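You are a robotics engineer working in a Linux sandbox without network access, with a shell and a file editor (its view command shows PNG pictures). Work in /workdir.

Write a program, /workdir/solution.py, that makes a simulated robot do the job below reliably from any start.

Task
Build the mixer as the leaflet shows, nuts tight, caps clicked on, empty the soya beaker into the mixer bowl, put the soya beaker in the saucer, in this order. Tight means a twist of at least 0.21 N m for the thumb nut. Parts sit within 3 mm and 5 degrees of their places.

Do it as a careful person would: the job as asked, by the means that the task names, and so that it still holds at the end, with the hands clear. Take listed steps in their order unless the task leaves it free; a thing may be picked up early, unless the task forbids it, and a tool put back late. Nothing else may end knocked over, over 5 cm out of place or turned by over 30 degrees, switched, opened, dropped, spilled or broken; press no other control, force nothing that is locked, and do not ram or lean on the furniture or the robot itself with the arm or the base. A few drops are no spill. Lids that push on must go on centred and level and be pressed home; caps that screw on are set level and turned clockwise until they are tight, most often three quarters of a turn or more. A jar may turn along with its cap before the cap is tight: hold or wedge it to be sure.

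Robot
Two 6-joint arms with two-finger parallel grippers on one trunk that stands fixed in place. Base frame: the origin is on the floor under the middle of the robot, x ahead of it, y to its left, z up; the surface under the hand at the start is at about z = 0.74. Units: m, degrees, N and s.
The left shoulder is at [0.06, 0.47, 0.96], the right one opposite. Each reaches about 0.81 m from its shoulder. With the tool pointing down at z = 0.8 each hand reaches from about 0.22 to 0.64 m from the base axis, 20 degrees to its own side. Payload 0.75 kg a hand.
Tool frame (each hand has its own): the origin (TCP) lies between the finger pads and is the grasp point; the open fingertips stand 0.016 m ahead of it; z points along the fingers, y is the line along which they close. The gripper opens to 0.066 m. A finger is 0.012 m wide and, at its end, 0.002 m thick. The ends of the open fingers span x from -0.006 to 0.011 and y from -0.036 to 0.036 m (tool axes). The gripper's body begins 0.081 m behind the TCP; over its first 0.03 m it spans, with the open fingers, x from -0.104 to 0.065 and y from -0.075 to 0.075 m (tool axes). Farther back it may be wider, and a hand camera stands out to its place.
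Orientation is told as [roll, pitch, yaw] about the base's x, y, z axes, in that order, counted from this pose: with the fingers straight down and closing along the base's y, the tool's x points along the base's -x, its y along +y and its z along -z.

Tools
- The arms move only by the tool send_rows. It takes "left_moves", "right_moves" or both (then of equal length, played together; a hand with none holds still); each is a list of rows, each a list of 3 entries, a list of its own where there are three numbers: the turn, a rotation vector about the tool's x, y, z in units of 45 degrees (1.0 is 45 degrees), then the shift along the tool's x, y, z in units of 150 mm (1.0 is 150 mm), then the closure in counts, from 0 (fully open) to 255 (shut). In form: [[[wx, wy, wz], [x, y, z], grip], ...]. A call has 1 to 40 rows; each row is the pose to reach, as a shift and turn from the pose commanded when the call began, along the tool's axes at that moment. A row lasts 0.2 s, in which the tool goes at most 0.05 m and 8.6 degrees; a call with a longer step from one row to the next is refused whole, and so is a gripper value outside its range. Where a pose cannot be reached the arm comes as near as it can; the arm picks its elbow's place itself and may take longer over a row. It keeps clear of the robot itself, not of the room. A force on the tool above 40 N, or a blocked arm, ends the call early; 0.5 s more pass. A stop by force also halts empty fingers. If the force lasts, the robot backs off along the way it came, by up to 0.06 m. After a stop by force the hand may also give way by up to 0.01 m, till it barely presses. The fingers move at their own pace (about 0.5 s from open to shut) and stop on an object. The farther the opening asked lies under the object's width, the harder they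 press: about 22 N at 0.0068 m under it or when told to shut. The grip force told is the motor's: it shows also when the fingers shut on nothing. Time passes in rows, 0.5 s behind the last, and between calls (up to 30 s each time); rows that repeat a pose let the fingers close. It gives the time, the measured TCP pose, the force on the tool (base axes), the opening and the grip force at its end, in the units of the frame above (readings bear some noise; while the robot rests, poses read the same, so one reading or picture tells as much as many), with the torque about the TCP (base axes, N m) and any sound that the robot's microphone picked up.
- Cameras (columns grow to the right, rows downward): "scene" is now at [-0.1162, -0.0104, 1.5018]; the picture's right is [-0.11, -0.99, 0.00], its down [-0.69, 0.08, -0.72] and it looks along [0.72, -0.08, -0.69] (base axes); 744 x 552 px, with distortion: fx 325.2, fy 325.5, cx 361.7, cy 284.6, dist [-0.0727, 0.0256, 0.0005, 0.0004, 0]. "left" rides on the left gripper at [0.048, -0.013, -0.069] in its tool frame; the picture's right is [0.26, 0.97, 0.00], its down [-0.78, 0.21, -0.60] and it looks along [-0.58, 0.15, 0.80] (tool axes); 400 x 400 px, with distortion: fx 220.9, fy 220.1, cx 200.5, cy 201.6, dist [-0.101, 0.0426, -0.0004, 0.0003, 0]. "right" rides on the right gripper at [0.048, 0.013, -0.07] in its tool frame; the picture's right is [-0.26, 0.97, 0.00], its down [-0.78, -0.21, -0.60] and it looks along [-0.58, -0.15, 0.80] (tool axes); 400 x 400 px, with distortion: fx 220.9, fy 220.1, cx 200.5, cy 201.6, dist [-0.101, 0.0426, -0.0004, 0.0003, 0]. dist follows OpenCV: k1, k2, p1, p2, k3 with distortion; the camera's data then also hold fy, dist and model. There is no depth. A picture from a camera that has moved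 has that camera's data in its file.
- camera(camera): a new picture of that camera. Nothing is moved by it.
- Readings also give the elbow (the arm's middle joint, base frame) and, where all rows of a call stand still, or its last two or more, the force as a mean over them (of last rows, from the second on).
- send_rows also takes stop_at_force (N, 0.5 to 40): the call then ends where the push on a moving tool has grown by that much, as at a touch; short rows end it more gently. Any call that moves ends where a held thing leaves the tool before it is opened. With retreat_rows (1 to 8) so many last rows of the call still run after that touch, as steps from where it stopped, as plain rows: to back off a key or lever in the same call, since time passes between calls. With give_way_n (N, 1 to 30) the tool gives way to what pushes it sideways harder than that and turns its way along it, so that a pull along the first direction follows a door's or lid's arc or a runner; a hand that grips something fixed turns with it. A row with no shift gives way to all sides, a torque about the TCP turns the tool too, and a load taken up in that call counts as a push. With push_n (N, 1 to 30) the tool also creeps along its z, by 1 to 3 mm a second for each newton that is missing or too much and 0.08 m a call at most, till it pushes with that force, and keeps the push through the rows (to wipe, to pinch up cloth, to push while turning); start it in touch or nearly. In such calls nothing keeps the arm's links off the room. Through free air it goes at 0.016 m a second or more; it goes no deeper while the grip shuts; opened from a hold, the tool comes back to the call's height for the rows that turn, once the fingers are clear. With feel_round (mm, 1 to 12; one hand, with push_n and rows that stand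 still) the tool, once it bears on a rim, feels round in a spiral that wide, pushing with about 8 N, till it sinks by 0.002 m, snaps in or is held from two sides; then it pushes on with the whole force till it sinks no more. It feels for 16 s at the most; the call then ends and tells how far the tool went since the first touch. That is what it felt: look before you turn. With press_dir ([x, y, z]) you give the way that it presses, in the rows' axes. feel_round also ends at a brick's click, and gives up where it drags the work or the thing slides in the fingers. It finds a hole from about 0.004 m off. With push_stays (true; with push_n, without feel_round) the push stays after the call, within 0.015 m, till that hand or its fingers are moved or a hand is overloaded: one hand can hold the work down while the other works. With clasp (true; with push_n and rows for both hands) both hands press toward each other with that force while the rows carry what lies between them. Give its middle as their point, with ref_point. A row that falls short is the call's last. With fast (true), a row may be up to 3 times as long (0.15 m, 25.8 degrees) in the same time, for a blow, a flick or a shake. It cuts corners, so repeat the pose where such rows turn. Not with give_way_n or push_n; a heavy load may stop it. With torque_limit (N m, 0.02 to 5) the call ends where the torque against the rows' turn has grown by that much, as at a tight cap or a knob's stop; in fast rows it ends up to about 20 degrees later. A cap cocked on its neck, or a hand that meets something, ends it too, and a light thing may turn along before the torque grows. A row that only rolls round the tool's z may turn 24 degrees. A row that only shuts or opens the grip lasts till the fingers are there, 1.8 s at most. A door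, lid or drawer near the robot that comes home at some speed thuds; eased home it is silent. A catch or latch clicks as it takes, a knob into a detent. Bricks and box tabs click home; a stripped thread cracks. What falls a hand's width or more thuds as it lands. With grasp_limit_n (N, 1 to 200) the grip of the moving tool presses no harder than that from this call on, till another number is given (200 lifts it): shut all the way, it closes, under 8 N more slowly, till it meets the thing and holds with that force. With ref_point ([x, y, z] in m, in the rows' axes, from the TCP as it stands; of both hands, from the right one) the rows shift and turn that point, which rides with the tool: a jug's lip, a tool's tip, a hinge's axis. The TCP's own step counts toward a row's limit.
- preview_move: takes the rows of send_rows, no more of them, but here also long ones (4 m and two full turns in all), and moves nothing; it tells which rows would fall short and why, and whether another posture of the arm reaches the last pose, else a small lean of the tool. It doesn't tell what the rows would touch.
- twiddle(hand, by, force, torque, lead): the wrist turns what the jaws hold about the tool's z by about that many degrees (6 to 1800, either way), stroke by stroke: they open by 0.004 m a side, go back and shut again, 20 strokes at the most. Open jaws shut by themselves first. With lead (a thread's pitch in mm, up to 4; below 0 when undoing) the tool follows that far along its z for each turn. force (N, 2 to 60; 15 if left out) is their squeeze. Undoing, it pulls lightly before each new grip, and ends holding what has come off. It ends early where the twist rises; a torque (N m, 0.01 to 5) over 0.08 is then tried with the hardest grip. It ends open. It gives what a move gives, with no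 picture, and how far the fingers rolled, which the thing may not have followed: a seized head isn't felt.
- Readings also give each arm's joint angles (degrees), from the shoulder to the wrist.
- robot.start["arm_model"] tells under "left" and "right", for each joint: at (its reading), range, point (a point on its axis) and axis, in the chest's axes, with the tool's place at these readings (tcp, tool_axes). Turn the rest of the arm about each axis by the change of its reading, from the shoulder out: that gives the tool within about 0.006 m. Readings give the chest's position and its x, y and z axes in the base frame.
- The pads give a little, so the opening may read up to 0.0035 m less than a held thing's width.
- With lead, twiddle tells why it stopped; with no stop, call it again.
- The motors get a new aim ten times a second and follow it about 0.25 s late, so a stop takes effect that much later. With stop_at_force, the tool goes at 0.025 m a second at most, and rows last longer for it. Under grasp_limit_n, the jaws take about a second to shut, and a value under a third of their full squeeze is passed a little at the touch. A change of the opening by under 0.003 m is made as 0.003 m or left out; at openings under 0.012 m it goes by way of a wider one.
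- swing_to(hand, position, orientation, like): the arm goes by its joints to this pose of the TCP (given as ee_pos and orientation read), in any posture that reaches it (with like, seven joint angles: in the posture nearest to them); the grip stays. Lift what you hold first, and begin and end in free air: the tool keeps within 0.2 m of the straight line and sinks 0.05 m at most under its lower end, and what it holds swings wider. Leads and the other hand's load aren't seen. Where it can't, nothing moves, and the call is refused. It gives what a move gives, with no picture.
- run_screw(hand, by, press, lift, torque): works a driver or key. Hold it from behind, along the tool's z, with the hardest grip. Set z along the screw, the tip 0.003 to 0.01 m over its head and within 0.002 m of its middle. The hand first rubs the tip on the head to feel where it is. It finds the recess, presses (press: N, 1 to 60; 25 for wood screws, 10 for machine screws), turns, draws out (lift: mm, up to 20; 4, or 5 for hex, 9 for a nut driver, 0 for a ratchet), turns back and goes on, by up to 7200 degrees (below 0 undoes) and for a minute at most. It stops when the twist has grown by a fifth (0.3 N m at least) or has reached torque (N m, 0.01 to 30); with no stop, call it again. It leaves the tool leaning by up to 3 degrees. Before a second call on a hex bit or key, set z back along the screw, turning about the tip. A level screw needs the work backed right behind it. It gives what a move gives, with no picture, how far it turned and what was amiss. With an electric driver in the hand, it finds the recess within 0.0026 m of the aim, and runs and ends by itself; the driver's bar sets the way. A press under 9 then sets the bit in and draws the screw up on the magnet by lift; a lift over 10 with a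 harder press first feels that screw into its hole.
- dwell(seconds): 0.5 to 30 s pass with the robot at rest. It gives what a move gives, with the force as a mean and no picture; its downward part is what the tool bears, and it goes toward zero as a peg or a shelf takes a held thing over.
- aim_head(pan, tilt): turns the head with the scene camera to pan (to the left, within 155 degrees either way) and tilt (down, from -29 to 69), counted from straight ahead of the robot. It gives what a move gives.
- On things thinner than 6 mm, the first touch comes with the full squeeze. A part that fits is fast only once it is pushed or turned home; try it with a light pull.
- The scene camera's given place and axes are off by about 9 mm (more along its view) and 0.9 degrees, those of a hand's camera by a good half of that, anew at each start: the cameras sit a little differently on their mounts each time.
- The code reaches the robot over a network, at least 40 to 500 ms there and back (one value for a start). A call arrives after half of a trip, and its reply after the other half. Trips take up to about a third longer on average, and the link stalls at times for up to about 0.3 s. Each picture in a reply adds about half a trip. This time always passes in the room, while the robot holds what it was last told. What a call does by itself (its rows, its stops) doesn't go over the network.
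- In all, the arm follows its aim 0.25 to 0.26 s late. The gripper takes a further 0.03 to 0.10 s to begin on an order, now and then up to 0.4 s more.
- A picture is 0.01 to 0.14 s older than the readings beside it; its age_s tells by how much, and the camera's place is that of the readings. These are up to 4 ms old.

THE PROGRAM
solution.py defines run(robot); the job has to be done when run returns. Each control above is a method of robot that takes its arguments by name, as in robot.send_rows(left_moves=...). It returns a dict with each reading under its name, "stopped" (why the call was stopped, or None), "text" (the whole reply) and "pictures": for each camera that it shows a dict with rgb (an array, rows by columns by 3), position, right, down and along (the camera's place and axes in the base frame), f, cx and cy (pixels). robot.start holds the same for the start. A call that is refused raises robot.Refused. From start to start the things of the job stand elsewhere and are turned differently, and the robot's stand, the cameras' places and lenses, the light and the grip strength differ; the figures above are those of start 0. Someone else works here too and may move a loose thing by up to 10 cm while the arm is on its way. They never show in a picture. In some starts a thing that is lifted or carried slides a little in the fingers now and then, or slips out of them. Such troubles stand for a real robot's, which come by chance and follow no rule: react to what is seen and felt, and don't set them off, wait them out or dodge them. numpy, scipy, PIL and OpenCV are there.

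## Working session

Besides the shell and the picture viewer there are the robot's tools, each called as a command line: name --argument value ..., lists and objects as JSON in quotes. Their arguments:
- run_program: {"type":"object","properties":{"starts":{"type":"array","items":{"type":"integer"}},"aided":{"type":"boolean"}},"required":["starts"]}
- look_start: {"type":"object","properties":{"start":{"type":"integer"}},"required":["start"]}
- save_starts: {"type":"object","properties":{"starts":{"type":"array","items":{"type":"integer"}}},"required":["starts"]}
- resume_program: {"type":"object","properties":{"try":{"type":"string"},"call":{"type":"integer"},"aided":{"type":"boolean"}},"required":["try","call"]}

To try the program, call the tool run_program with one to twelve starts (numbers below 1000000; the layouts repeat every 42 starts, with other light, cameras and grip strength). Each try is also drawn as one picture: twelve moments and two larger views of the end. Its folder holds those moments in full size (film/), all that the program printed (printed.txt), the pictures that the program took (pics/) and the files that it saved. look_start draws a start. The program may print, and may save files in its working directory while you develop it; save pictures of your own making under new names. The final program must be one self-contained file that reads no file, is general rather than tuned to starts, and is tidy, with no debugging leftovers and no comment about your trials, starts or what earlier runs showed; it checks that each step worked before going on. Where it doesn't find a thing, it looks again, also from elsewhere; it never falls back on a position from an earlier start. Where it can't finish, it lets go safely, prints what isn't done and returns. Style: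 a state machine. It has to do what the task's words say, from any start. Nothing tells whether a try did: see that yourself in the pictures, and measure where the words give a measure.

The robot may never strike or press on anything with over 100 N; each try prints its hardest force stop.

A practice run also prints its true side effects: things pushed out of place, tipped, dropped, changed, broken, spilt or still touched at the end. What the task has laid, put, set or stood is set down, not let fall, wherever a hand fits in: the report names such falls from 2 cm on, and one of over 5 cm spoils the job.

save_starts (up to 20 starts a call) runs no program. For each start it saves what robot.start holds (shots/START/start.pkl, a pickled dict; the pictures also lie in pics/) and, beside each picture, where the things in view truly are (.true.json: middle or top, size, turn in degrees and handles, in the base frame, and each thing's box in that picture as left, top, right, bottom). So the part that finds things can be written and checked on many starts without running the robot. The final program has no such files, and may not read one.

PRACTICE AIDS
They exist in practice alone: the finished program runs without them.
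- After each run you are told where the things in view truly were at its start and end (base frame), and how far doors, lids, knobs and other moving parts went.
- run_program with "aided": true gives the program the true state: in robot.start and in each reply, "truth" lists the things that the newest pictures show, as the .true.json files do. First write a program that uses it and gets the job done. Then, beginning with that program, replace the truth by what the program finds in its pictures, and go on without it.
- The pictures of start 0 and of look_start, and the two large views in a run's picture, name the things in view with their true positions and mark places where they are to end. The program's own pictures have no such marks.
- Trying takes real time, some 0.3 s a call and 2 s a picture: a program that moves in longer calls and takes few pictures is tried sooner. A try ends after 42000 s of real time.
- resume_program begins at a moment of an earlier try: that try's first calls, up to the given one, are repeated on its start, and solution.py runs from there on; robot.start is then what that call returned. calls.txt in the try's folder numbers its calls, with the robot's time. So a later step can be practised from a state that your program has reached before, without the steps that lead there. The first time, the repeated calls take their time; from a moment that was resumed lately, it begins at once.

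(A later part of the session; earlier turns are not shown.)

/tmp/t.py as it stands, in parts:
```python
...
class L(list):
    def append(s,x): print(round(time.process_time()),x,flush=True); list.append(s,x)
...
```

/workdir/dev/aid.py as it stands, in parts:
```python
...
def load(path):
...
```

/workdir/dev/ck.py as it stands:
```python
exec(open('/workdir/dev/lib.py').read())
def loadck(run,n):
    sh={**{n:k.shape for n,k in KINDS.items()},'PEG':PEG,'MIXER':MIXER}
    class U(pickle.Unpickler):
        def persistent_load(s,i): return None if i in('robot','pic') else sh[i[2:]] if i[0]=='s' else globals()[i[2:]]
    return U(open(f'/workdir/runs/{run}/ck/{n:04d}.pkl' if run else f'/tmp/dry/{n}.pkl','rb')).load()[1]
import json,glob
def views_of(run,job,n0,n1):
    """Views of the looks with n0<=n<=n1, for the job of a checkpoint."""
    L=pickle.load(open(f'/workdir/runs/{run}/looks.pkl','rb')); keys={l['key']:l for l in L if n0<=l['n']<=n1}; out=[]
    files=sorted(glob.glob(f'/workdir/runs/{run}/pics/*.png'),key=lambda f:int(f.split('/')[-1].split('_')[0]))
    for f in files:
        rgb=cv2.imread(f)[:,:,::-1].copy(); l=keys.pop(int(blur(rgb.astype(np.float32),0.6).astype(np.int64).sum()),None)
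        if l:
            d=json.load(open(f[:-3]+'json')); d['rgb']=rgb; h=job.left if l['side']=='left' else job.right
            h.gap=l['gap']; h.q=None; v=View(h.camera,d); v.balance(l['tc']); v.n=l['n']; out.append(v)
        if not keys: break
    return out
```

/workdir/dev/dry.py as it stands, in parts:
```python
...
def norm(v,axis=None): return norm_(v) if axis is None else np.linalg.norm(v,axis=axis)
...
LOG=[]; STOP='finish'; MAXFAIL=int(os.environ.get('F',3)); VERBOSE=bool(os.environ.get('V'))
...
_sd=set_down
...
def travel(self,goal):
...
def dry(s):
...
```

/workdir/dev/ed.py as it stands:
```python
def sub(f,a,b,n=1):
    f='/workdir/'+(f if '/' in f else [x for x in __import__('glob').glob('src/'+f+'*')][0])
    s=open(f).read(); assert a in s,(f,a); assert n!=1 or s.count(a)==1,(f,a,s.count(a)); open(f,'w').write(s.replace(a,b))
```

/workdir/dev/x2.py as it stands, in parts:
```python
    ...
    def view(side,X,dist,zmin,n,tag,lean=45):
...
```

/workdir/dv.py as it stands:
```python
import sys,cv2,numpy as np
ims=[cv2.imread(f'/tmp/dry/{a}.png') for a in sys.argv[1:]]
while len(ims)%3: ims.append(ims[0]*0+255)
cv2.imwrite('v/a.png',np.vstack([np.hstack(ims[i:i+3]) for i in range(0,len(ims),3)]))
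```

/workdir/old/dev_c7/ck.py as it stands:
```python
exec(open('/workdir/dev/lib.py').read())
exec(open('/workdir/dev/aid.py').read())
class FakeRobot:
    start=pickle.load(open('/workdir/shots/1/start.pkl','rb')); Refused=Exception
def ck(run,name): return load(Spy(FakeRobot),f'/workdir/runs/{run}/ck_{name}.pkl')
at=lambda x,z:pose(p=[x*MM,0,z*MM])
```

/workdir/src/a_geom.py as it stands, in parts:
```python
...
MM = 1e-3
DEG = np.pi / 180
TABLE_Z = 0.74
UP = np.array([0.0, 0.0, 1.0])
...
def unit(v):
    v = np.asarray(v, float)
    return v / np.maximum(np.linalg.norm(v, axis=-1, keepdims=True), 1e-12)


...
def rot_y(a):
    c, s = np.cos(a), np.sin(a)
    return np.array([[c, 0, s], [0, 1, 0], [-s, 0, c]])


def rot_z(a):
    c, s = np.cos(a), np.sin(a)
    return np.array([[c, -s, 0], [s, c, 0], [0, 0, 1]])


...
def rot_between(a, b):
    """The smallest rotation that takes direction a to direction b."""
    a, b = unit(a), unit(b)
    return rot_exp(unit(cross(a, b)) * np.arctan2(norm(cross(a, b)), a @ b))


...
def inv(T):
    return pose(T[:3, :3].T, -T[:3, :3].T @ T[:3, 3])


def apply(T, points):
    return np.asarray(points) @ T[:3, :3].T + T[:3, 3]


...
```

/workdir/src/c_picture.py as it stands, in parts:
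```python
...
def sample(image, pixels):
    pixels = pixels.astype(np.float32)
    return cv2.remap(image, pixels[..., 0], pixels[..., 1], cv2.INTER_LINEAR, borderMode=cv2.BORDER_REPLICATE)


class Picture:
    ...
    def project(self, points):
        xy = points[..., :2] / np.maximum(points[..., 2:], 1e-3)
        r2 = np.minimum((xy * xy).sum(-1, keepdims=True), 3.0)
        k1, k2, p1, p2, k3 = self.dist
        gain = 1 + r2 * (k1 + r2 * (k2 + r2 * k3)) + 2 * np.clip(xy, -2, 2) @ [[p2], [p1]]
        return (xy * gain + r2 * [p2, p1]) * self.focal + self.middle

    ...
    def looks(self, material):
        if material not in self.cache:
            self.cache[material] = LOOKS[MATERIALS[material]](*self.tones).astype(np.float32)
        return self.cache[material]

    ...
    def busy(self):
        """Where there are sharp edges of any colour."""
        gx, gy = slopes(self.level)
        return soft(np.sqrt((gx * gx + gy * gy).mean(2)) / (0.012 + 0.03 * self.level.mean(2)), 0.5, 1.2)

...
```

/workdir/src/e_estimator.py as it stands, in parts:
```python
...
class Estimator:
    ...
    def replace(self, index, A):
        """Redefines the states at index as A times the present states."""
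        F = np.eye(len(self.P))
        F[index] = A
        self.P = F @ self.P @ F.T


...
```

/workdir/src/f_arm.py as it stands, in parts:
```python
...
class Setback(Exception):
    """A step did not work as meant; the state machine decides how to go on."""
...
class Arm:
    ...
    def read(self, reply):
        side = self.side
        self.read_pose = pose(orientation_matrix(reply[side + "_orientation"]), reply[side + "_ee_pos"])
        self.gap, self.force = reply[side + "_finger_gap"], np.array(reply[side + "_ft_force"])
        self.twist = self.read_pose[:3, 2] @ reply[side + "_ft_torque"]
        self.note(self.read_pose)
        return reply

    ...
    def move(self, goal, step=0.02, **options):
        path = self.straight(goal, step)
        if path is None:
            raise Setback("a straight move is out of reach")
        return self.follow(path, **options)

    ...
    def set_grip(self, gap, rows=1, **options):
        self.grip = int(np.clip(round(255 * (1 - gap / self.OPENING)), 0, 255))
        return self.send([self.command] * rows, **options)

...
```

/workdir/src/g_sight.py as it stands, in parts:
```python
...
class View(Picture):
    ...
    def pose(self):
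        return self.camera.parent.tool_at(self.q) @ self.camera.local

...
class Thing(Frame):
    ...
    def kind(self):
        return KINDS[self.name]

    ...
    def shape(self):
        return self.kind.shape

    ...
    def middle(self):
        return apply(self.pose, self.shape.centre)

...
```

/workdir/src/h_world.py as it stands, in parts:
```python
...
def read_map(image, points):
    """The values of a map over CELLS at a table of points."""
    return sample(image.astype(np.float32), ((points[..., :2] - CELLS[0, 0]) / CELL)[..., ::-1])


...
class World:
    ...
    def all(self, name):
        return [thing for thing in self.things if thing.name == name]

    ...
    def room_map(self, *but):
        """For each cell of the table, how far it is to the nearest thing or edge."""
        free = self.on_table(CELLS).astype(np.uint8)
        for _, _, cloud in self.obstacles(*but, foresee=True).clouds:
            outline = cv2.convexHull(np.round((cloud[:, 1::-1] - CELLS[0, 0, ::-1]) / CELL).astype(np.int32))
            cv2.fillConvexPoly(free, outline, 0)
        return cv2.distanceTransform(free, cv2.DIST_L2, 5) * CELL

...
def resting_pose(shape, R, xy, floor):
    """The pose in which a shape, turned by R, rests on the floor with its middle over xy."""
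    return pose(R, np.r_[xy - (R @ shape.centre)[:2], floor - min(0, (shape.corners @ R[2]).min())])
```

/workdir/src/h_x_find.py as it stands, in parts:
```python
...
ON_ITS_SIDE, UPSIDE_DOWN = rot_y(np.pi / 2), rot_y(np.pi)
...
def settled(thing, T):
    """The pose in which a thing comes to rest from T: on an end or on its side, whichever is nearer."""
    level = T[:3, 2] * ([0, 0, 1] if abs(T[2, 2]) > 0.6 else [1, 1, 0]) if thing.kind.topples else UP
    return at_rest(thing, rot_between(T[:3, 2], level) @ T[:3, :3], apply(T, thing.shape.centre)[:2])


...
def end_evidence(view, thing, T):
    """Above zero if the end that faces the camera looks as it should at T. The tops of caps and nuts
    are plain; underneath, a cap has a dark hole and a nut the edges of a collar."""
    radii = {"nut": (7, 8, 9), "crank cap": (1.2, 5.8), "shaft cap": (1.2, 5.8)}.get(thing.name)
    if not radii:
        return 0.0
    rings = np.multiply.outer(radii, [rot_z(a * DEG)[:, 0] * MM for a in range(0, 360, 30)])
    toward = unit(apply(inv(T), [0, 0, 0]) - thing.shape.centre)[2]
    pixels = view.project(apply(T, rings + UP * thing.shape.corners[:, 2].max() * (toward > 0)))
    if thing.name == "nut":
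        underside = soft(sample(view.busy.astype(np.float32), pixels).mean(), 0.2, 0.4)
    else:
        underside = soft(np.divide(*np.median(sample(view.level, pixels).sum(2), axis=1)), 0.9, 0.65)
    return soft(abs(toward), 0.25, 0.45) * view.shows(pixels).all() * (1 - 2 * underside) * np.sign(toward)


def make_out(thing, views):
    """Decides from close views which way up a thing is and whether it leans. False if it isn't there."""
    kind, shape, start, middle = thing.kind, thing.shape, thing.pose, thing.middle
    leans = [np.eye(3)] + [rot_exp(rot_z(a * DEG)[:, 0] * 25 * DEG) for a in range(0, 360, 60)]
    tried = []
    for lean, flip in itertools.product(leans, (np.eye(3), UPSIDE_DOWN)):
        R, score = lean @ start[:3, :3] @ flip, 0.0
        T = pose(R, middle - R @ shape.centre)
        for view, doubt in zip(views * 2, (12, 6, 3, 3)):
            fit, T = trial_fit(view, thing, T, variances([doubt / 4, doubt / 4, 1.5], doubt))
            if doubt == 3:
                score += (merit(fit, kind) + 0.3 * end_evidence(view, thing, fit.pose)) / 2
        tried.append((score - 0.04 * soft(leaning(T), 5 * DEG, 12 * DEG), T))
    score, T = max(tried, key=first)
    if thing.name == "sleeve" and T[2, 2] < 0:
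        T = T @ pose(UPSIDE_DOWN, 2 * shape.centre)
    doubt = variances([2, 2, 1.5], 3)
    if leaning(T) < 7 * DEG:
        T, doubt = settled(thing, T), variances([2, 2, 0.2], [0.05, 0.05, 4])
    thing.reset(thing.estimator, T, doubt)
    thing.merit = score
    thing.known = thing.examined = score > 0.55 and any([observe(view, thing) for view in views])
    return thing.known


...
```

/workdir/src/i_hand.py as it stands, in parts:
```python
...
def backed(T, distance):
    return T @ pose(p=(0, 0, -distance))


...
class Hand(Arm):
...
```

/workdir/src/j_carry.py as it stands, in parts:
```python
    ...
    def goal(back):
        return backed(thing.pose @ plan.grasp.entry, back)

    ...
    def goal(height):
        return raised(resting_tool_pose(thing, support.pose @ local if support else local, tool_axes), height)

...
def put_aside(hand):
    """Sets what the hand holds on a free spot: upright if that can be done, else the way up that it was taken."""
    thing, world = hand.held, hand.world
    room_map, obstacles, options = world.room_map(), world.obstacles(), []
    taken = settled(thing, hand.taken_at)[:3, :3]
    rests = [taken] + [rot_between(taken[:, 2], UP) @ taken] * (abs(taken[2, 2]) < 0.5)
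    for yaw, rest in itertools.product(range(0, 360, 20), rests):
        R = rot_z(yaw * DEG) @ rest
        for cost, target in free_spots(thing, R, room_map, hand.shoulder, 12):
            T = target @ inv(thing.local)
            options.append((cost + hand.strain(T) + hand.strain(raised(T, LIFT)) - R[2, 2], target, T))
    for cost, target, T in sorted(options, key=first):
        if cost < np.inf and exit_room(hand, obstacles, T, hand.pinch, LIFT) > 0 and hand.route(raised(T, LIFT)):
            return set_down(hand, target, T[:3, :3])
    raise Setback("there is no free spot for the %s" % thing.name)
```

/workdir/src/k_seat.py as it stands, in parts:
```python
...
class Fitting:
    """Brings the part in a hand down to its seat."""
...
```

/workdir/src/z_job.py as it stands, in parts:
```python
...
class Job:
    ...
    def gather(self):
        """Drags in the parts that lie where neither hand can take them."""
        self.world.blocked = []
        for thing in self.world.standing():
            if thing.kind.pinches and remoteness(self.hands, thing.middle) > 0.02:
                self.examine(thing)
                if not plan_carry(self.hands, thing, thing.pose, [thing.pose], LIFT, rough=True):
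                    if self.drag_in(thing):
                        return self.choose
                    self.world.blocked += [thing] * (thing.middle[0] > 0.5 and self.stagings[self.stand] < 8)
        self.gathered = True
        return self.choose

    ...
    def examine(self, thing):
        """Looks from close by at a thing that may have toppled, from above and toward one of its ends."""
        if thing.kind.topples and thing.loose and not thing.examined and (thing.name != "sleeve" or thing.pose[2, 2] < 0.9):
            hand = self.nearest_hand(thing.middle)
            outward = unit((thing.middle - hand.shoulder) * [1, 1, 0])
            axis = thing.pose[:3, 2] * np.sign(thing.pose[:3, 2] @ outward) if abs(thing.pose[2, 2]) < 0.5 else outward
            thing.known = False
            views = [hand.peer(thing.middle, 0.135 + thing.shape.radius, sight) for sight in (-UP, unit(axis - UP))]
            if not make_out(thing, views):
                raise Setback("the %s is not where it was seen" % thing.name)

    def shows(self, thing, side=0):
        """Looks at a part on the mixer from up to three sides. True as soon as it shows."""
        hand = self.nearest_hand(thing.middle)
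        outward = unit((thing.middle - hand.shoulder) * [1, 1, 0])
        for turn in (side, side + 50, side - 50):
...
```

View /workdir/v/a.png

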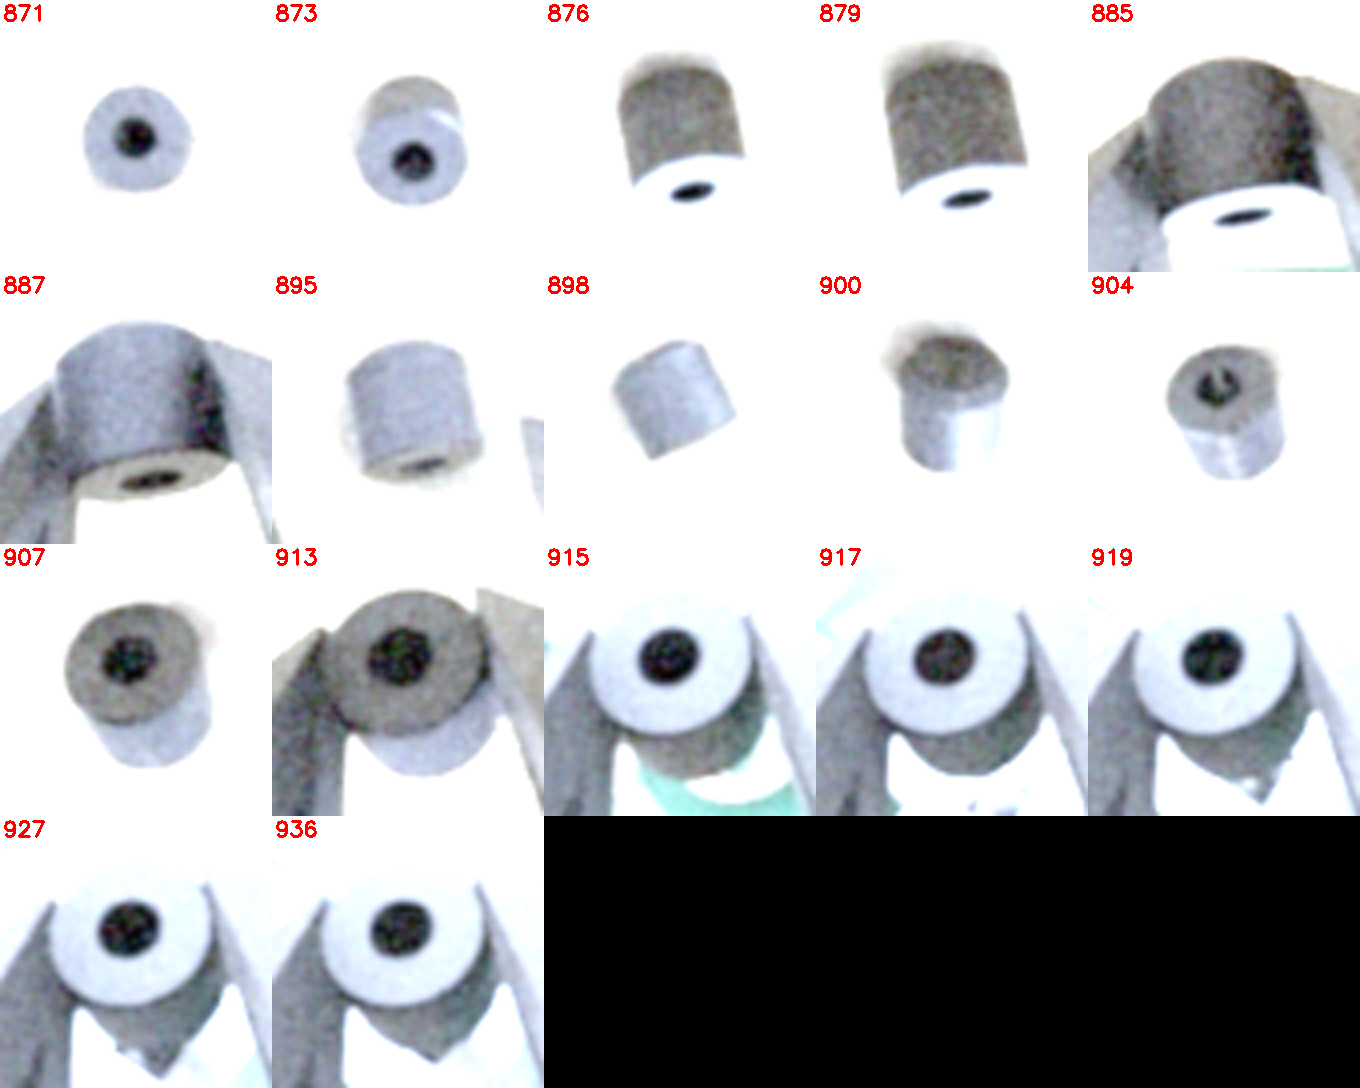

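```bash
cd /workdir && cat > t55.py <<'E'
exec(open('/workdir/dev/ck.py').read())
import sys,os
for run in sys.argv[1:]:
    ck=sorted(os.listdir(f'runs/{run}/ck'))[0]
    job=loadck(run,int(ck[:4])); L={l['n']:l for l in pickle.load(open(f'runs/{run}/looks.pkl','rb'))}
    out={}
    for v in views_of(run,job,0,9999):
        l=L[v.n]
        for name in ('nut','crank cap','shaft cap'):
            if name in l['wanted'] and (name,True) in l['seen']:
                thing=job.world.all(name)[0]
                e=min((e for e in l['est'] if e[0]==name),key=lambda e:norm((inv(l['cam'])@e[1])[:3,3]))
                if e[2] or e[1][2,3]>.8: continue
                T=inv(l['cam'])@e[1]; toward=unit(apply(inv(T),[0,0,0])-thing.shape.centre)[2]
                if abs(toward)<.3: continue
                radii=(7,8,9) if name=='nut' else (1.2,5.8)
                rings=np.multiply.outer(radii,[rot_z(a*DEG)[:,0]*MM for a in range(0,360,30)])
                px=v.project(apply(T,rings+UP*thing.shape.corners[:,2].max()*(toward>0)))
                x=sample(v.busy.astype(np.float32),px).mean() if name=='nut' else np.divide(*np.median(sample(v.level,px).sum(2),axis=1))
                out.setdefault(name,[]).append('%d:%+.1f/%.2f%s'%(v.n,toward,x,'' if v.shows(px).all() else '?'))
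    for k in out: print(run,k,*out[k])
E
time python t55.py 051_start71 051_start76 053_start76 054_start85 054_start88 054_start89 054_start94 055_start88 061_start88
```

```text
051_start71 crank cap 230:-0.4/0.79 241:-0.3/0.85 244:-0.4/0.86
051_start71 nut 512:+1.0/0.23 515:+1.0/0.22 631:+1.0/0.21 635:+0.9/0.19
051_start71 shaft cap 800:+0.9/1.01 803:+0.9/0.97 819:+0.9/1.08
051_start76 crank cap 46:-0.6/0.23 49:-0.7/0.22 1199:+0.9/1.00 1202:+0.9/1.04
051_start76 nut 714:+1.0/0.00 717:+1.0/0.00 962:+0.9/0.07 965:+0.9/0.13
051_start76 shaft cap 1282:+0.9/0.99 1286:+0.9/1.00
054_start85 shaft cap 66:+0.9/1.00 68:+0.9/1.01 81:+0.9/1.01 995:+0.9/1.02 998:+0.9/1.01
054_start85 nut 513:+1.0/0.00 515:+1.0/0.01 664:+0.9/0.00 668:+0.9/0.01
054_start85 crank cap 942:+0.4/0.99
054_start88 nut 90:+0.9/0.01 92:+0.9/0.03 109:+0.9/0.09 117:+0.9/0.01 119:+0.9/0.02 133:+0.9/0.03 494:+0.9/0.11 497:+0.9/0.04 521:+0.9/0.54 524:+0.8/0.33 638:+0.9/0.02 641:+0.9/0.04
054_start89 nut 67:+0.9/0.00 69:+0.9/0.00 84:+0.9/0.00 438:+0.9/0.00 442:+0.9/0.01 635:+0.9/0.00 638:+0.9/0.00 684:+1.0/0.43 687:+1.0/0.52
054_start89 shaft cap 664:+0.9/1.02 667:+0.9/0.99 681:+0.9/0.99
054_start94 nut 71:+1.0/0.21 74:+1.0/0.31 88:+1.0/0.18 467:+0.9/0.08 470:+0.9/0.12 670:+0.9/0.14 673:+0.9/0.18
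054_start94 crank cap 954:+0.6/0.96 956:+0.7/1.06
055_start88 nut 494:+0.9/0.11 497:+0.9/0.03 516:+0.9/0.01 519:+0.9/0.02
061_start88 nut 494:+0.9/0.06 496:+0.9/0.01 620:+0.9/0.03 623:+0.9/0.02
061_start88 crank cap 809:+0.4/0.92
061_start88 shaft cap 876:-0.5/0.04 879:-0.4/0.05 895:-0.3/0.33 904:+0.8/0.38 907:+0.8/0.10
real	2m23.456s
user	2m9.014s
sys	0m4.719s
```

```bash
cd /workdir && python - <<'E'
exec(open('dev/ed.py').read())
sub('h_x_find','axis=1)), 0.9, 0.65)','axis=1)), 0.8, 0.45)')
sub('h_x_find','''        R, score = lean @ start[:3, :3] @ flip, 0.0
''','''        R, score = lean @ start[:3, :3] @ flip, 0.02 * flip[2, 2]
''')
sub('j_carry','''            raise Setback("the %s is not where it was seen" % thing.name)

    hand.set_grip(plan.opening)''','''            raise Setback("the %s is not where it was seen" % thing.name)
        if thing.loose and end_evidence(hand.view, thing, inv(hand.view.pose) @ thing.pose) < -0.9:
            thing.local = thing.local @ pose(UPSIDE_DOWN, 2 * thing.shape.centre)
            raise Setback("the %s is the other way round" % thing.name)

    hand.set_grip(plan.opening)''')
sub('j_carry','''    rests = [taken] + [rot_between(taken[:, 2], UP) @ taken] * (abs(taken[2, 2]) < 0.5)
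''','''    rests = [taken, rot_between(taken[:, 2], UP) @ taken] if abs(taken[2, 2]) < 0.5 else [taken]
''')
sub('z_job','''                    self.world.blocked += [thing] * (thing.middle[0] > 0.5 and self.stagings[self.stand] < 8)
''','''                    if thing.middle[0] > 0.5 and self.stagings[self.stand] < 8:
                        self.world.blocked.append(thing)
''')
E
cat dry.sh dryall.sh; cat dev/dry.py
```

```text
#!/bin/bash
# dry.sh starts... : two at a time
cd /workdir; a=(); b=(); i=0; for s in "$@"; do if ((i++%2)); then b+=($s); else a+=($s); fi; done
(timeout ${T:-570} python dev/dry.py ${a[@]} > /tmp/d0.txt 2>&1 & timeout ${T:-570} python dev/dry.py ${b[@]} > /tmp/d1.txt 2>&1; wait); cat /tmp/d0.txt /tmp/d1.txt | cut -c1-${W:-330}
#!/bin/bash
# dryall.sh starts... -> /tmp/dry/N.txt
mkdir -p /tmp/dry; cd /workdir; printf '%s\n' "$@" | xargs -P2 -I{} sh -c 'V=1 timeout 400 python dev/dry.py {} > /tmp/dry/{}.txt 2>&1'
for s in "$@"; do tail -1 /tmp/dry/$s.txt | cut -c1-${W:-300}; done
"""dry run of the planning on true layouts: python dev/dry.py starts..."""
exec(open('/workdir/dev/lib.py').read())
import traceback
norm_=norm
def norm(v,axis=None): return norm_(v) if axis is None else np.linalg.norm(v,axis=axis)
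def true_pose(t,cap_turn=-np.pi/2):
    k=KINDS[NAMES[t['name']]]; R=rot_z(t['yaw']*DEG)
    if t['tilt']>60: R=rot_z(t['yaw']*DEG+cap_turn)@rot_y(round(t['tilt']/90)*90*DEG)
    return resting_pose(k.shape,R,np.array(t['centre'][:2]),t['foot_top_z'][0])
LOG=[]; STOP='finish'; MAXFAIL=int(os.environ.get('F',3)); VERBOSE=bool(os.environ.get('V'))
def fake_send(self,commands,**o):
    self.rows=getattr(self,'rows',0)+len(self.rows_for(commands))+3
    self.command=commands[-1].copy(); self.q=self.command+self.play(self.command)[0]; self.stopped=None
    self.gap=self.OPENING*(1-self.grip/255)
    if self.grip==255: self.gap=self.closing
    if 'torque_limit' in o: self.stopped='torque'; self.q[5]-=1; self.command[5]-=1
    self.twist=-.45; self.clicked=True; return {}
Arm.send=fake_send
Arm.learn_play=lambda *a:None
def fake_wake(self):
    self.q=self.inverse(self.home); self.command=self.q.copy(); self.camera=CAM[self.side]; self.closing=.026
Hand.wake=fake_wake
def fake_look(self,*w,**k):
    self.view=None; self.seen={t:True for t in w}; self.looks=getattr(self,'looks',0)+1; return True
Hand.look=fake_look
_take=Hand.take
def take(self,thing,grasp):
    self.closing=grasp.pinch.width; _take(self,thing,grasp)
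Hand.take=take
_lg=Hand.let_go
def lg(self): _lg(self); self.closing=.026
Hand.let_go=lg
_pull=pull
def pull(hand,stand,drag,grasp):
    hand.closing=.008; _pull(hand,stand,drag,grasp); hand.closing=.026; LOG.append('pull%s%d%s'%(hand.side[0],drag.turn/DEG,'c'*bool(drag.creep)))
Arm.bear=lambda self,q,f,p:self.ramp(q-self.play(q)[0],2,2)
_dip=Arm.dip
Arm.dip=lambda self,point,depth:_dip(self,point,min(depth,.006))
def fwi(self,entry,depth=0): self.hand.move(self.goal(entry)); return True
def wd(self): self.hand.move(self.goal(0)); return True
Fitting.find_way_in=fwi; Fitting.work_down=wd
def make_out(thing,views): thing.known=thing.examined=True; return True
def shows_beans(*a): return False
def measure_table(*a): pass
def find(thing,views,enough=0,most=0):
    T=TRUE.get(thing)
    if T is None: return False
    thing.reset(thing.estimator,T,variances(1,1)); thing.known=True; return True
_pick=pick_up
def pick_up(thing,plan):
    LOG.append('%s:%s%.1f'%(thing.name.replace(' ','_'),plan.hand.side[0],plan.cost)); _pick(thing,plan)
_drag=drag
def drag(thing,plan):
    LOG.append('drag_%s_%s%.0f'%(thing.name,plan.hand.side[0],1e3*norm((plan.target-thing.pose)[:2,3]))); _drag(thing,plan); TRUE[thing]=plan.target
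_sd=set_down
def set_down(hand,target,*a):
    LOG[-1]+='>(%d,%d)'%tuple(target[:2,3]*1e3); _sd(hand,target,*a)
_travel=Hand.travel
def travel(self,goal):
    try: _travel(self,goal)
    except Setback:
        if os.environ.get('R'):
            ob=self.world.obstacles(); out=''
            for h in np.arange(min(self.pose[2,3],goal[2,3]),1.16,.05):
                u,d=self.way_up(ob,self.pose,h),self.way_up(ob,goal,h); a=u and d and list(self.level_ways(self.tool_at(u[-1]),self.tool_at(d[-1])) if self.held and self.held.kind.vessel else self.joint_ways(u[-1],d[-1]))
                out+=' '+'u'*(not u)+'d'*(not d)+('' if not(u and d) else 'a' if not a else '%.0f'%(1e3*max(min(self.clearance(ob,self.tool_at(q)) for q in w) for w in a)))
            print('  route',self.held and self.held.name,(self.q/DEG).round(),'%.0f'%(1e3*self.clearance(ob,self.pose)),self.pose[:3,3],'->',(self.readings_for(goal)/DEG).round(),'%.0f'%(1e3*self.clearance(ob,goal)),goal[:3,3],out)
        raise
Hand.travel=travel
def draw(job,poses=None,title=''):
    im=np.full((300,490,3),255,np.uint8); px=lambda p:np.round(np.c_[(.50-p[:,1])*400,(.90-p[:,0])*400]).astype(np.int32)
    for h in job.hands:
        for r in(.195,.57): cv2.circle(im,tuple(px(h.shoulder[None])[0].tolist()),int(r*400),(200,200,200))
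    W=job.world; cv2.rectangle(im,*map(tuple,px(W.table).tolist()),(255,200,200)); cv2.line(im,*map(tuple,px(np.array([[.178,.5],[.178,-.7]])).tolist()),(200,200,200))
    C={'green':(0,140,0),'red':(0,0,255),'brass':(0,170,220),'orange':(0,120,255),'blue':(255,0,0),'wood':(30,70,130),'steel':(130,130,130),'white':(220,0,220),'black':(0,0,0)}
    for t in W.things:
        T=poses[t] if poses else t.pose
        cv2.polylines(im,[cv2.convexHull(px(apply(T,t.shape.cloud)))],True,C[t.kind.material])
        if t.name=='stand':
            for p in px(apply(T,np.array([[.125,0,0],[-.125,0,0]]))): cv2.circle(im,tuple(p.tolist()),2,(0,0,0))
    cv2.putText(im,title,(5,18),0,.6,(0,0,0),2); return im
def dry(s):
    global CAM,TRUE
    st=pickle.load(open(f'/workdir/shots/{s}/start.pkl','rb'))
    class Rb:
        start=st
        class Refused(Exception): pass
        def camera(s,camera): return st
    job=Job(Rb()); W=job.world; CAM={h.side:Camera(h) for h in job.hands}; TRUE={}; TILT={}; LOG.clear()
    L=layout(s)
    for t in L:
        if t['name'] in NAMES:
            c=[x for x in W.all(NAMES[t['name']]) if x not in TRUE]
            if c: TRUE[c[0]]=true_pose(t)
            if c and 5<t['tilt']%90<85: TILT[c[0]]=t
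    x,y,a=json.load(open('/workdir/dev/leaflets.json'))[str(s)]; TRUE[W['leaflet']]=pose(rot_z(a*.3),[x,y,TABLE_Z])
    for x,t in TILT.items():
        c=np.array(t['centre']); o=min((W['bridge'],W['board']),key=lambda o:norm(apply(TRUE[o],o.shape.cloud)-c,axis=1).min() if o in TRUE else 9); P=apply(TRUE[o],o.shape.cloud); d=unit((c-P[norm(P-c,axis=1).argmin()])*[1,1,0])
        if t['tilt']<60: R=rot_z(heading(d))@rot_y(t['tilt']*DEG)
        else:
            R=TRUE[x][:3,:3]; a=heading(R[:,2]); R=rot_z(a+np.pi*(R[:,2]@d<0))@rot_y(t['tilt']*DEG)
        TRUE[x]=resting_pose(x.shape,R,c[:2],TABLE_Z)
    if W['board'] not in TRUE:
        a,b=[TRUE[x][:3,3] for x in W.all('sleeve')]; TRUE[W['board']]=pose(rot_z(np.pi/2),[(a[0]+b[0])/2-.02,(a[1]+b[1])/2-.05,TABLE_Z])
    for x in W.things:
        if x not in TRUE: print('   missing',x.name); TRUE[x]=pose(p=[.55,-.55,TABLE_Z])
    W.table[0]=[min(.29,min(apply(T,x.shape.corners)[:,0].min() for x,T in TRUE.items())-.02),min(-.64,min(T[1,3] for T in TRUE.values())-.05)]; W.wall=W.table[0,1]-.033
    t0=time.process_time()
    state=job.wake; job.fail=[]
    while state and state.__name__!=STOP:
        try: state=state()
        except Setback as e:
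            where='/'.join(f.name for f in traceback.extract_tb(e.__traceback__)[1:] if 'src' in f.filename); job.fail.append(where+': '+str(e)); LOG.append('!')
            if len(job.fail)>=MAXFAIL: break
            state=job.recover
        except Exception: traceback.print_exc(file=sys.stdout); break
    cv2.imwrite('/tmp/dry/%da.png'%s,draw(job,TRUE,'%d'%s)); cv2.imwrite('/tmp/dry/%db.png'%s,draw(job,None,'%d end'%s))
    if job.fail:
        sh={id(k.shape):n for n,k in KINDS.items()}; sh.update({id(PEG):'PEG',id(MIXER):'MIXER'})
        class P(pickle.Pickler):
            def persistent_id(_,o): return 'robot' if o is job.robot else 's:'+sh[id(o)] if isinstance(o,Shape) else 'c:'+o.__name__ if isinstance(o,type) and globals().get(o.__name__) is o and o.__module__=='__main__' else None
        P(open('/tmp/dry/%d.pkl'%s,'wb')).dump((0,job))
    if VERBOSE: print('   ',' '.join(LOG))
    print(s,'OK' if not job.left_to_do() else 'FAIL%d'%len(job.left_to_do()),'t%.0f'%(time.process_time()-t0),'rows',sum(h.rows for h in job.hands),np.round(place_of(job.stand.pose)*[1e3,1e3,57.3]).astype(int),'pulls',sum('pull' in x for x in LOG),'moves',sum('>' in x for x in LOG)-1,[x for x in LOG if ':' in x and float(x.split(':')[1][1:].split('>')[0])>4.5] or '',*dict.fromkeys(job.fail),flush=True)
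    return job
if __name__=='__main__':
    for s in sys.argv[1:]: job=dry(int(s))
```

```bash
cd /workdir && python - <<'E'
s=open('dev/dry.py').read()
inj='''
PX=float(os.environ.get('X',0)); RNG=np.random.default_rng(int(os.environ.get('SEED',0)))
def chance(f=1): return RNG.random()<PX*f
def scatter(thing,R,far):
    W=thing.world; rm=W.room_map(thing)
    for k in range(400):
        xy=thing.middle[:2]+RNG.uniform(-1,1,2)*(far*.7+k*.0005); T=resting_pose(thing.shape,R,xy,TABLE_Z); P=apply(T,thing.shape.cloud)[:,:2]
        if read_map(rm,P).min()>.006 and min(norm(xy-h[:2]) for h in (np.array([.06,.47]),np.array([.06,-.47])))<.66 and xy[0]>.27: return T
    return TRUE[thing]
_lift=Hand.lift
def lift(self,h):
    _lift(self,h); t=self.held
    if t and t.name!='beaker' and chance():
        R=rot_z(RNG.uniform(0,6.3))@(rot_y(RNG.choice([0,90,180] if t.name in('nut','bush','shaft cap') else [90])*DEG) if t.kind.topples else np.eye(3))
        if not t.kind.topples: R=rot_z(RNG.uniform(-.3,.3))@settled(t,t.pose)[:3,:3]
        TRUE[t]=scatter(t,R,.04); self.gap=self.closing=0; LOG.append('SLIP%d'%round(np.arccos(R[2,2])/DEG))
Hand.lift=lift
_reach=reach_for
def reach_for(thing,plan):
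    if thing.loose and thing.name!='sleeve' and chance(.6):
        plan.hand.set_grip(plan.opening); plan.hand.travel(backed(thing.pose@plan.grasp.entry,plan.back))
        TRUE[thing]=scatter(thing,settled(thing,thing.pose)[:3,:3],.1); thing.known=False; LOG.append('MOVED'); raise Setback('moved')
    _reach(thing,plan)
def fwi(self,entry,depth=0):
    self.hand.move(self.goal(entry))
    if chance(): LOG.append('NOWAYIN'); return False
    return True
def wd(self):
    if chance(.6): LOG.append('STUCK'); self.hand.move(self.goal(min(self.seat.proud*2+8*MM,2*self.seat.entry))); return False
    self.hand.move(self.goal(0)); return True
if PX: Fitting.find_way_in=fwi; Fitting.work_down=wd
def end_evidence(*a): return 0
class V0: pose=np.eye(4)
def draw('''
s=s.replace('def draw(',inj.lstrip('\n'),1).replace('self.view=None; self.seen','self.view=V0; self.seen')
s=s.replace("job.fail.append(where+': '+str(e)); LOG.append('!')\n","LOG.append('!'); inj=PX and any(w in str(e) for w in ('slipped','its way in','is not home')) or str(e)=='moved'\n            if not inj: job.fail.append(where+': '+str(e))\n")
s=s.replace("_sd(hand,target,*a)\n","t=hand.held; _sd(hand,target,*a); TRUE[t]=t.pose\n")
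s=s.replace("LOG[-1]+='>(%d,%d)'","LOG[-1]+='>'+'(%d,%d)'").replace("LOG[-1]+='>'+'(%d,%d)'%tuple(target[:2,3]*1e3)","LOG[-1]+='>(%d,%d)'%tuple(target[:2,3]*1e3)")
open('dev/dry.py','w').write(s)
E
sed -i 's/timeout 400/timeout 900/' dryall.sh; X=0.2 F=4 timeout 570 ./dryall.sh 0 1 2 3; cat /tmp/dry/{0,1,2,3}.txt | cut -c1-900
```

```text
0 FAIL9 t104 rows 3786 [ 458 -128  -51] pulls 5 moves 6 ['bridge:l24.2', 'bridge:l23.7>(332,132)', 'bridge:l22.8>(464,71)', 'bridge:l22.8>(464,71)', 'bridge:l22.8>(464,71)', 'bridge:l22.8>(464,71)', 'bridge:l22.8'] fetch/stage: there is no handier place for the bridge
1 OK t53 rows 5884 [390 -88 -38] pulls 2 moves 5 
2 OK t126 rows 9608 [ 459 -133  -48] pulls 4 moves 7 ['sleeve:r6.1>(559,-366)', 'crank_cap:r4.6', 'beaker:l6.0>(356,249)']
3 OK t93 rows 7956 [ 427 -101  136] pulls 4 moves 8 
    shaft_cap:r0.5>(488,-504) pulll32 bridge:r0.7 MOVED ! bridge:l24.2 MOVED ! paddle:r0.4>(536,-552) pulll-11 bridge:l23.7>(332,132) pullr17c pulll41 pullr-24 bowl:l1.5 paddle:r0.0 SLIP0 ! paddle:r0.0 sleeve:r0.0 sleeve:r0.0 bridge:l22.8>(464,71) bridge:l22.8>(464,71) bridge:l22.8>(464,71) bridge:l22.8>(464,71) bridge:l22.8 SLIP0 ! ! ! ! !
0 FAIL9 t104 rows 3786 [ 458 -128  -51] pulls 5 moves 6 ['bridge:l24.2', 'bridge:l23.7>(332,132)', 'bridge:l22.8>(464,71)', 'bridge:l22.8>(464,71)', 'bridge:l22.8>(464,71)', 'bridge:l22.8>(464,71)', 'bridge:l22.8'] fetch/stage: there is no handier place for the bridge
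    bridge:r0.4>(464,-552) shaft_cap:r0.0 MOVED ! pullr11 pullr41 shaft_cap:r0.2>(512,-432) bowl:l0.1 paddle:r0.0 sleeve:r0.0 NOWAYIN !>(452,-312) sleeve:r0.0 sleeve:r0.0 bridge:r0.1 bush:r0.3 nut:r0.3 MOVED ! nut:r0.2 NOWAYIN !>(464,-576) nut:r0.1 nut:r0.1 MOVED ! nut:r0.1 MOVED ! nut:r0.1 SLIP0 ! nut:r0.1 crank:r0.7>(484,-560) crank:r0.0 crank_cap:r1.7 shaft_cap:r0.2 STUCK ! beaker:l4.5>(297,333)
1 OK t53 rows 5884 [390 -88 -38] pulls 2 moves 5 
    beaker:l0.3>(464,360) bridge:r1.4 SLIP0 ! bridge:r1.4 MOVED ! nut:r0.2>(464,-576) crank_cap:r2.5 MOVED ! pullr17 pulll24 pullr-17 pulll32 bowl:l1.5 paddle:r0.0 sleeve:r0.1 NOWAYIN !>(452,-336) sleeve:r0.0 SLIP90 ! sleeve:r6.1>(559,-366) sleeve:r0.0 sleeve:r2.9 bridge:r0.4 SLIP0 ! bridge:r2.4 SLIP0 ! bridge:l2.7>(344,59) bridge:r0.4 SLIP0 ! bridge:r0.5 bush:r0.2 nut:r0.3 SLIP0 ! nut:r0.3 STUCK ! nut:r0.1 crank:r0.0 MOVED ! crank:r0.0 STUCK ! crank_cap:r4.6 shaft_cap:r0.3 SLIP0 ! shaft_cap:r0.3 SLIP0 ! shaft_cap:r0.3 MOVED ! shaft_cap:r0.4 MOVED ! shaft_cap:r0.4 NOWAYIN !>(464,-348) shaft_cap:r0.2 MOVED ! shaft_cap:r0.2 MOVED ! shaft_cap:r0.2 MOVED ! shaft_cap:r0.2 SLIP0 ! shaft_cap:r0.2 NOWAYIN ! SLIP0 ! shaft_cap:r0.9 SLIP0 ! shaft_cap:r0.7 SLIP90 ! shaft_cap:r2.7 MOVED ! shaft_cap:r2.7>(480,-414) shaft_cap:r2.1 beaker:l6.0>(356,249)
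2 OK t126 rows 9608 [ 459 -133  -48] pulls 4 moves 7 ['sleeve:r6.1>(559,-366)', 'crank_cap:r4.6', 'beaker:l6.0>(356,249)']
    bridge:r0.3>(464,-552) nut:r0.1 MOVED ! pullr17 pulll41 pullr17 pullr-11 bowl:l0.1 paddle:r0.0 SLIP0 ! paddle:r0.0 sleeve:r0.0 sleeve:r0.0 SLIP90 ! sleeve:r2.5 bridge:r0.1 STUCK ! bush:r0.4 NOWAYIN !>(476,-528) bush:r0.2 MOVED ! bush:r0.2 NOWAYIN !>(476,-408) bush:r0.2 MOVED ! bush:r0.2 nut:r0.1 nut:r0.5 crank:r0.1 crank_cap:r1.6>(485,-424) crank_cap:r1.4 NOWAYIN !>(485,-424) crank_cap:r1.4 SLIP90 ! crank_cap:r1.7 SLIP90 ! crank_cap:r3.1 NOWAYIN !>(475,-546) crank_cap:r1.5 shaft_cap:r0.3 SLIP180 ! shaft_cap:r3.7>(479,-414) shaft_cap:r1.9 NOWAYIN !>(479,-414) shaft_cap:r1.9 MOVED ! shaft_cap:r2.0 beaker:l4.4>(314,233)
3 OK t93 rows 7956 [ 427 -101  136] pulls 4 moves 8 
```

```bash
cd /workdir && python dv.py 0a 0b; cat dev/why.py | head -30; cat src/h_world.py
```

```text
"""why.py start thing : which grasps are reachable / free"""
exec(open('/workdir/dev/ck.py').read())
def why(job,thing,show=6):
    W=job.world; around=W.obstacles(thing); every=W.obstacles(thing); every.add(thing.shape,thing.pose)
    print(thing.name,(thing.middle*1e3).round(),'z',thing.pose[:3,2].round(2),'x',thing.pose[:3,0].round(2),'near:',[(o.name,round(1e3*thing.shape.distance(apply(inv(thing.pose)@o.pose,o.shape.cloud),.2))) for o in W.standing(thing) if thing.shape.distance(apply(inv(thing.pose)@o.pose,o.shape.cloud),.2)<.1],'wall %.0f'%(1e3*(thing.middle[1]-W.wall)))
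    ways=list(grasps(thing.kind,thing.pose,True))
    for h in job.hands:
        rows=[]
        for w in ways:
            T=thing.pose@w.entry; q=h.readings_for(T); over=np.maximum(h.LOWEST+2.5*DEG-q,q-h.HIGHEST+2.5*DEG)/DEG
            if over.max()<12:
                op=min(.066,w.pinch.width+.008); c=h.clearance(around,T,op,False)
                sh=hand_shape(round(op/MM)); cs={o.name:sh.distance(apply(inv(T)@o.pose,o.shape.cloud),.03) for o in W.standing(thing)}; cs['table']=apply(T,sh.corners)[:,2].min()-TABLE_Z; cs['wall']=apply(T,sh.corners)[:,1].min()-W.wall
                k=min(cs,key=cs.get); k=k if cs[k]<c+1e-4 else 'trunk/forearm'
                rows.append((max(0,over.max())+max(0,1-c*1e3)*.5,'lean%d w%.0f p%s q%s over%.0f(j%d) clear%.1f(%s) acc=%s'%(w.lean,w.pinch.width*1e3,(w.pinch.point*1e3).round(),(q/DEG).round().astype(int),over.max(),over.argmax()+1,c*1e3,k,h.access(T,w.pinch,around,every) if over.max()<0 and c>0 else '-')))
        print(h.side,len(ways),len(rows))
        for r in sorted(rows,key=first)[:show]: print('   ',r[1])
if __name__=='__main__':
    for a in sys.argv[1:]:
        s,n=a.split(':'); job=loadck(None,int(s)); print('==',s)
        for t in job.world.all(n.replace('_',' ')):
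            if t.loose: why(job,t,4)
# ---------------------------------------------------------------------------
# The table and what stands on it
# ---------------------------------------------------------------------------

CELL = 4 * MM
CELLS = np.mgrid[0.14:0.92:CELL, -0.78:0.54:CELL].transpose(1, 2, 0)


def read_map(image, points):
    """The values of a map over CELLS at a table of points."""
    return sample(image.astype(np.float32), ((points[..., :2] - CELLS[0, 0]) / CELL)[..., ::-1])


class Obstacles:
    FAR = 0.03

    def __init__(self, bodies, wall):
        self.wall, self.clouds = wall, []
        for body in bodies:
            self.add(*body)

    def add(self, shape, T):
        self.clouds.append((apply(T, shape.centre), shape.radius, apply(T, shape.cloud)))

    def clearance(self, shape, T):
        """How near a shape at T comes to the table, the wall at its right or any of the things."""
        centre, back, low = apply(T, shape.centre), inv(T), apply(T, shape.corners).min(0)
        least = min(self.FAR, low[2] - TABLE_Z, low[1] - self.wall)
        for middle, radius, cloud in self.clouds:
            if norm(middle - centre) < radius + shape.radius + least:
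                least = shape.distance(apply(back, cloud), least)
        return least


class Relief:
    """A map of how high the obstacles reach, to try many poses of a shape at once."""

    def __init__(self, obstacles):
        heights = np.full(CELLS.shape[:2], TABLE_Z)
        heights[(CELLS[..., 0] < 0.2) | (CELLS[..., 1] < obstacles.wall)] = 1.0
        for _, _, cloud in obstacles.clouds:
            np.maximum.at(heights, self.cells(cloud), cloud[:, 2])
        self.heights = cv2.dilate(heights, cv2.getStructuringElement(cv2.MORPH_ELLIPSE, (5, 5)))

    @staticmethod
    def cells(points):
        return tuple(np.clip(np.round((points[..., k] - CELLS[0, 0, k]) / CELL).astype(int), 0, CELLS.shape[k] - 1)
                     for k in (0, 1))

    def headroom(self, shape, poses):
        rooms = []
        for some in np.array_split(poses, len(poses) // 200 + 1):
            points = shape.cloud[::2] @ some[:, :3, :3].transpose(0, 2, 1) + some[:, None, :3, 3]
            rooms.append((points[..., 2] - self.heights[self.cells(points)]).min(1))
        return np.concatenate(rooms)


class World:
    SUPPORTS = {"board": 8 * MM, "stand": PLATE_TOP * MM}

    def __init__(self):
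        self.estimator = Estimator()
        self.things = [Thing(self, name) for name in KINDS for _ in range(1 + (name in ("sleeve", "nut")))]
        self.table = np.array([[0.17, -0.74], [0.83, 0.47]])
        self.wall = -0.64
        self.pegs, self.reserved, self.blocked = [], [], []

    def all(self, name):
        return [thing for thing in self.things if thing.name == name]

    def __getitem__(self, name):
        return self.all(name)[0]

    def standing(self, *but):
        return [thing for thing in self.things if thing.known and not thing.held and thing not in but]

    def obstacles(self, *but, foresee=False):
        """With foresee, also the room that is kept for the mixer."""
        bodies = [(thing.shape, thing.pose) for thing in self.standing(*but)]
        return Obstacles(bodies + self.pegs + self.reserved * foresee, self.wall)

    def room_map(self, *but):
        """For each cell of the table, how far it is to the nearest thing or edge."""
        free = self.on_table(CELLS).astype(np.uint8)
        for _, _, cloud in self.obstacles(*but, foresee=True).clouds:
            outline = cv2.convexHull(np.round((cloud[:, 1::-1] - CELLS[0, 0, ::-1]) / CELL).astype(np.int32))
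            cv2.fillConvexPoly(free, outline, 0)
        return cv2.distanceTransform(free, cv2.DIST_L2, 5) * CELL

    def on_table(self, points, margin=0.0):
        return ((points[..., :2] > self.table[0] + margin) & (points[..., :2] < self.table[1] - margin)).all(-1)

    def floor_at(self, xy):
        """The height on which a thing would rest there."""
        for name, height in self.SUPPORTS.items():
            base = self[name]
            inside = np.abs(apply(inv(base.pose), np.r_[xy[:2], TABLE_Z])[:2]) < base.shape.corners.max(0)[:2]
            if base.known and inside.all():
                return TABLE_Z + height
        return TABLE_Z


def resting_pose(shape, R, xy, floor):
    """The pose in which a shape, turned by R, rests on the floor with its middle over xy."""
    return pose(R, np.r_[xy - (R @ shape.centre)[:2], floor - min(0, (shape.corners @ R[2]).min())])
```

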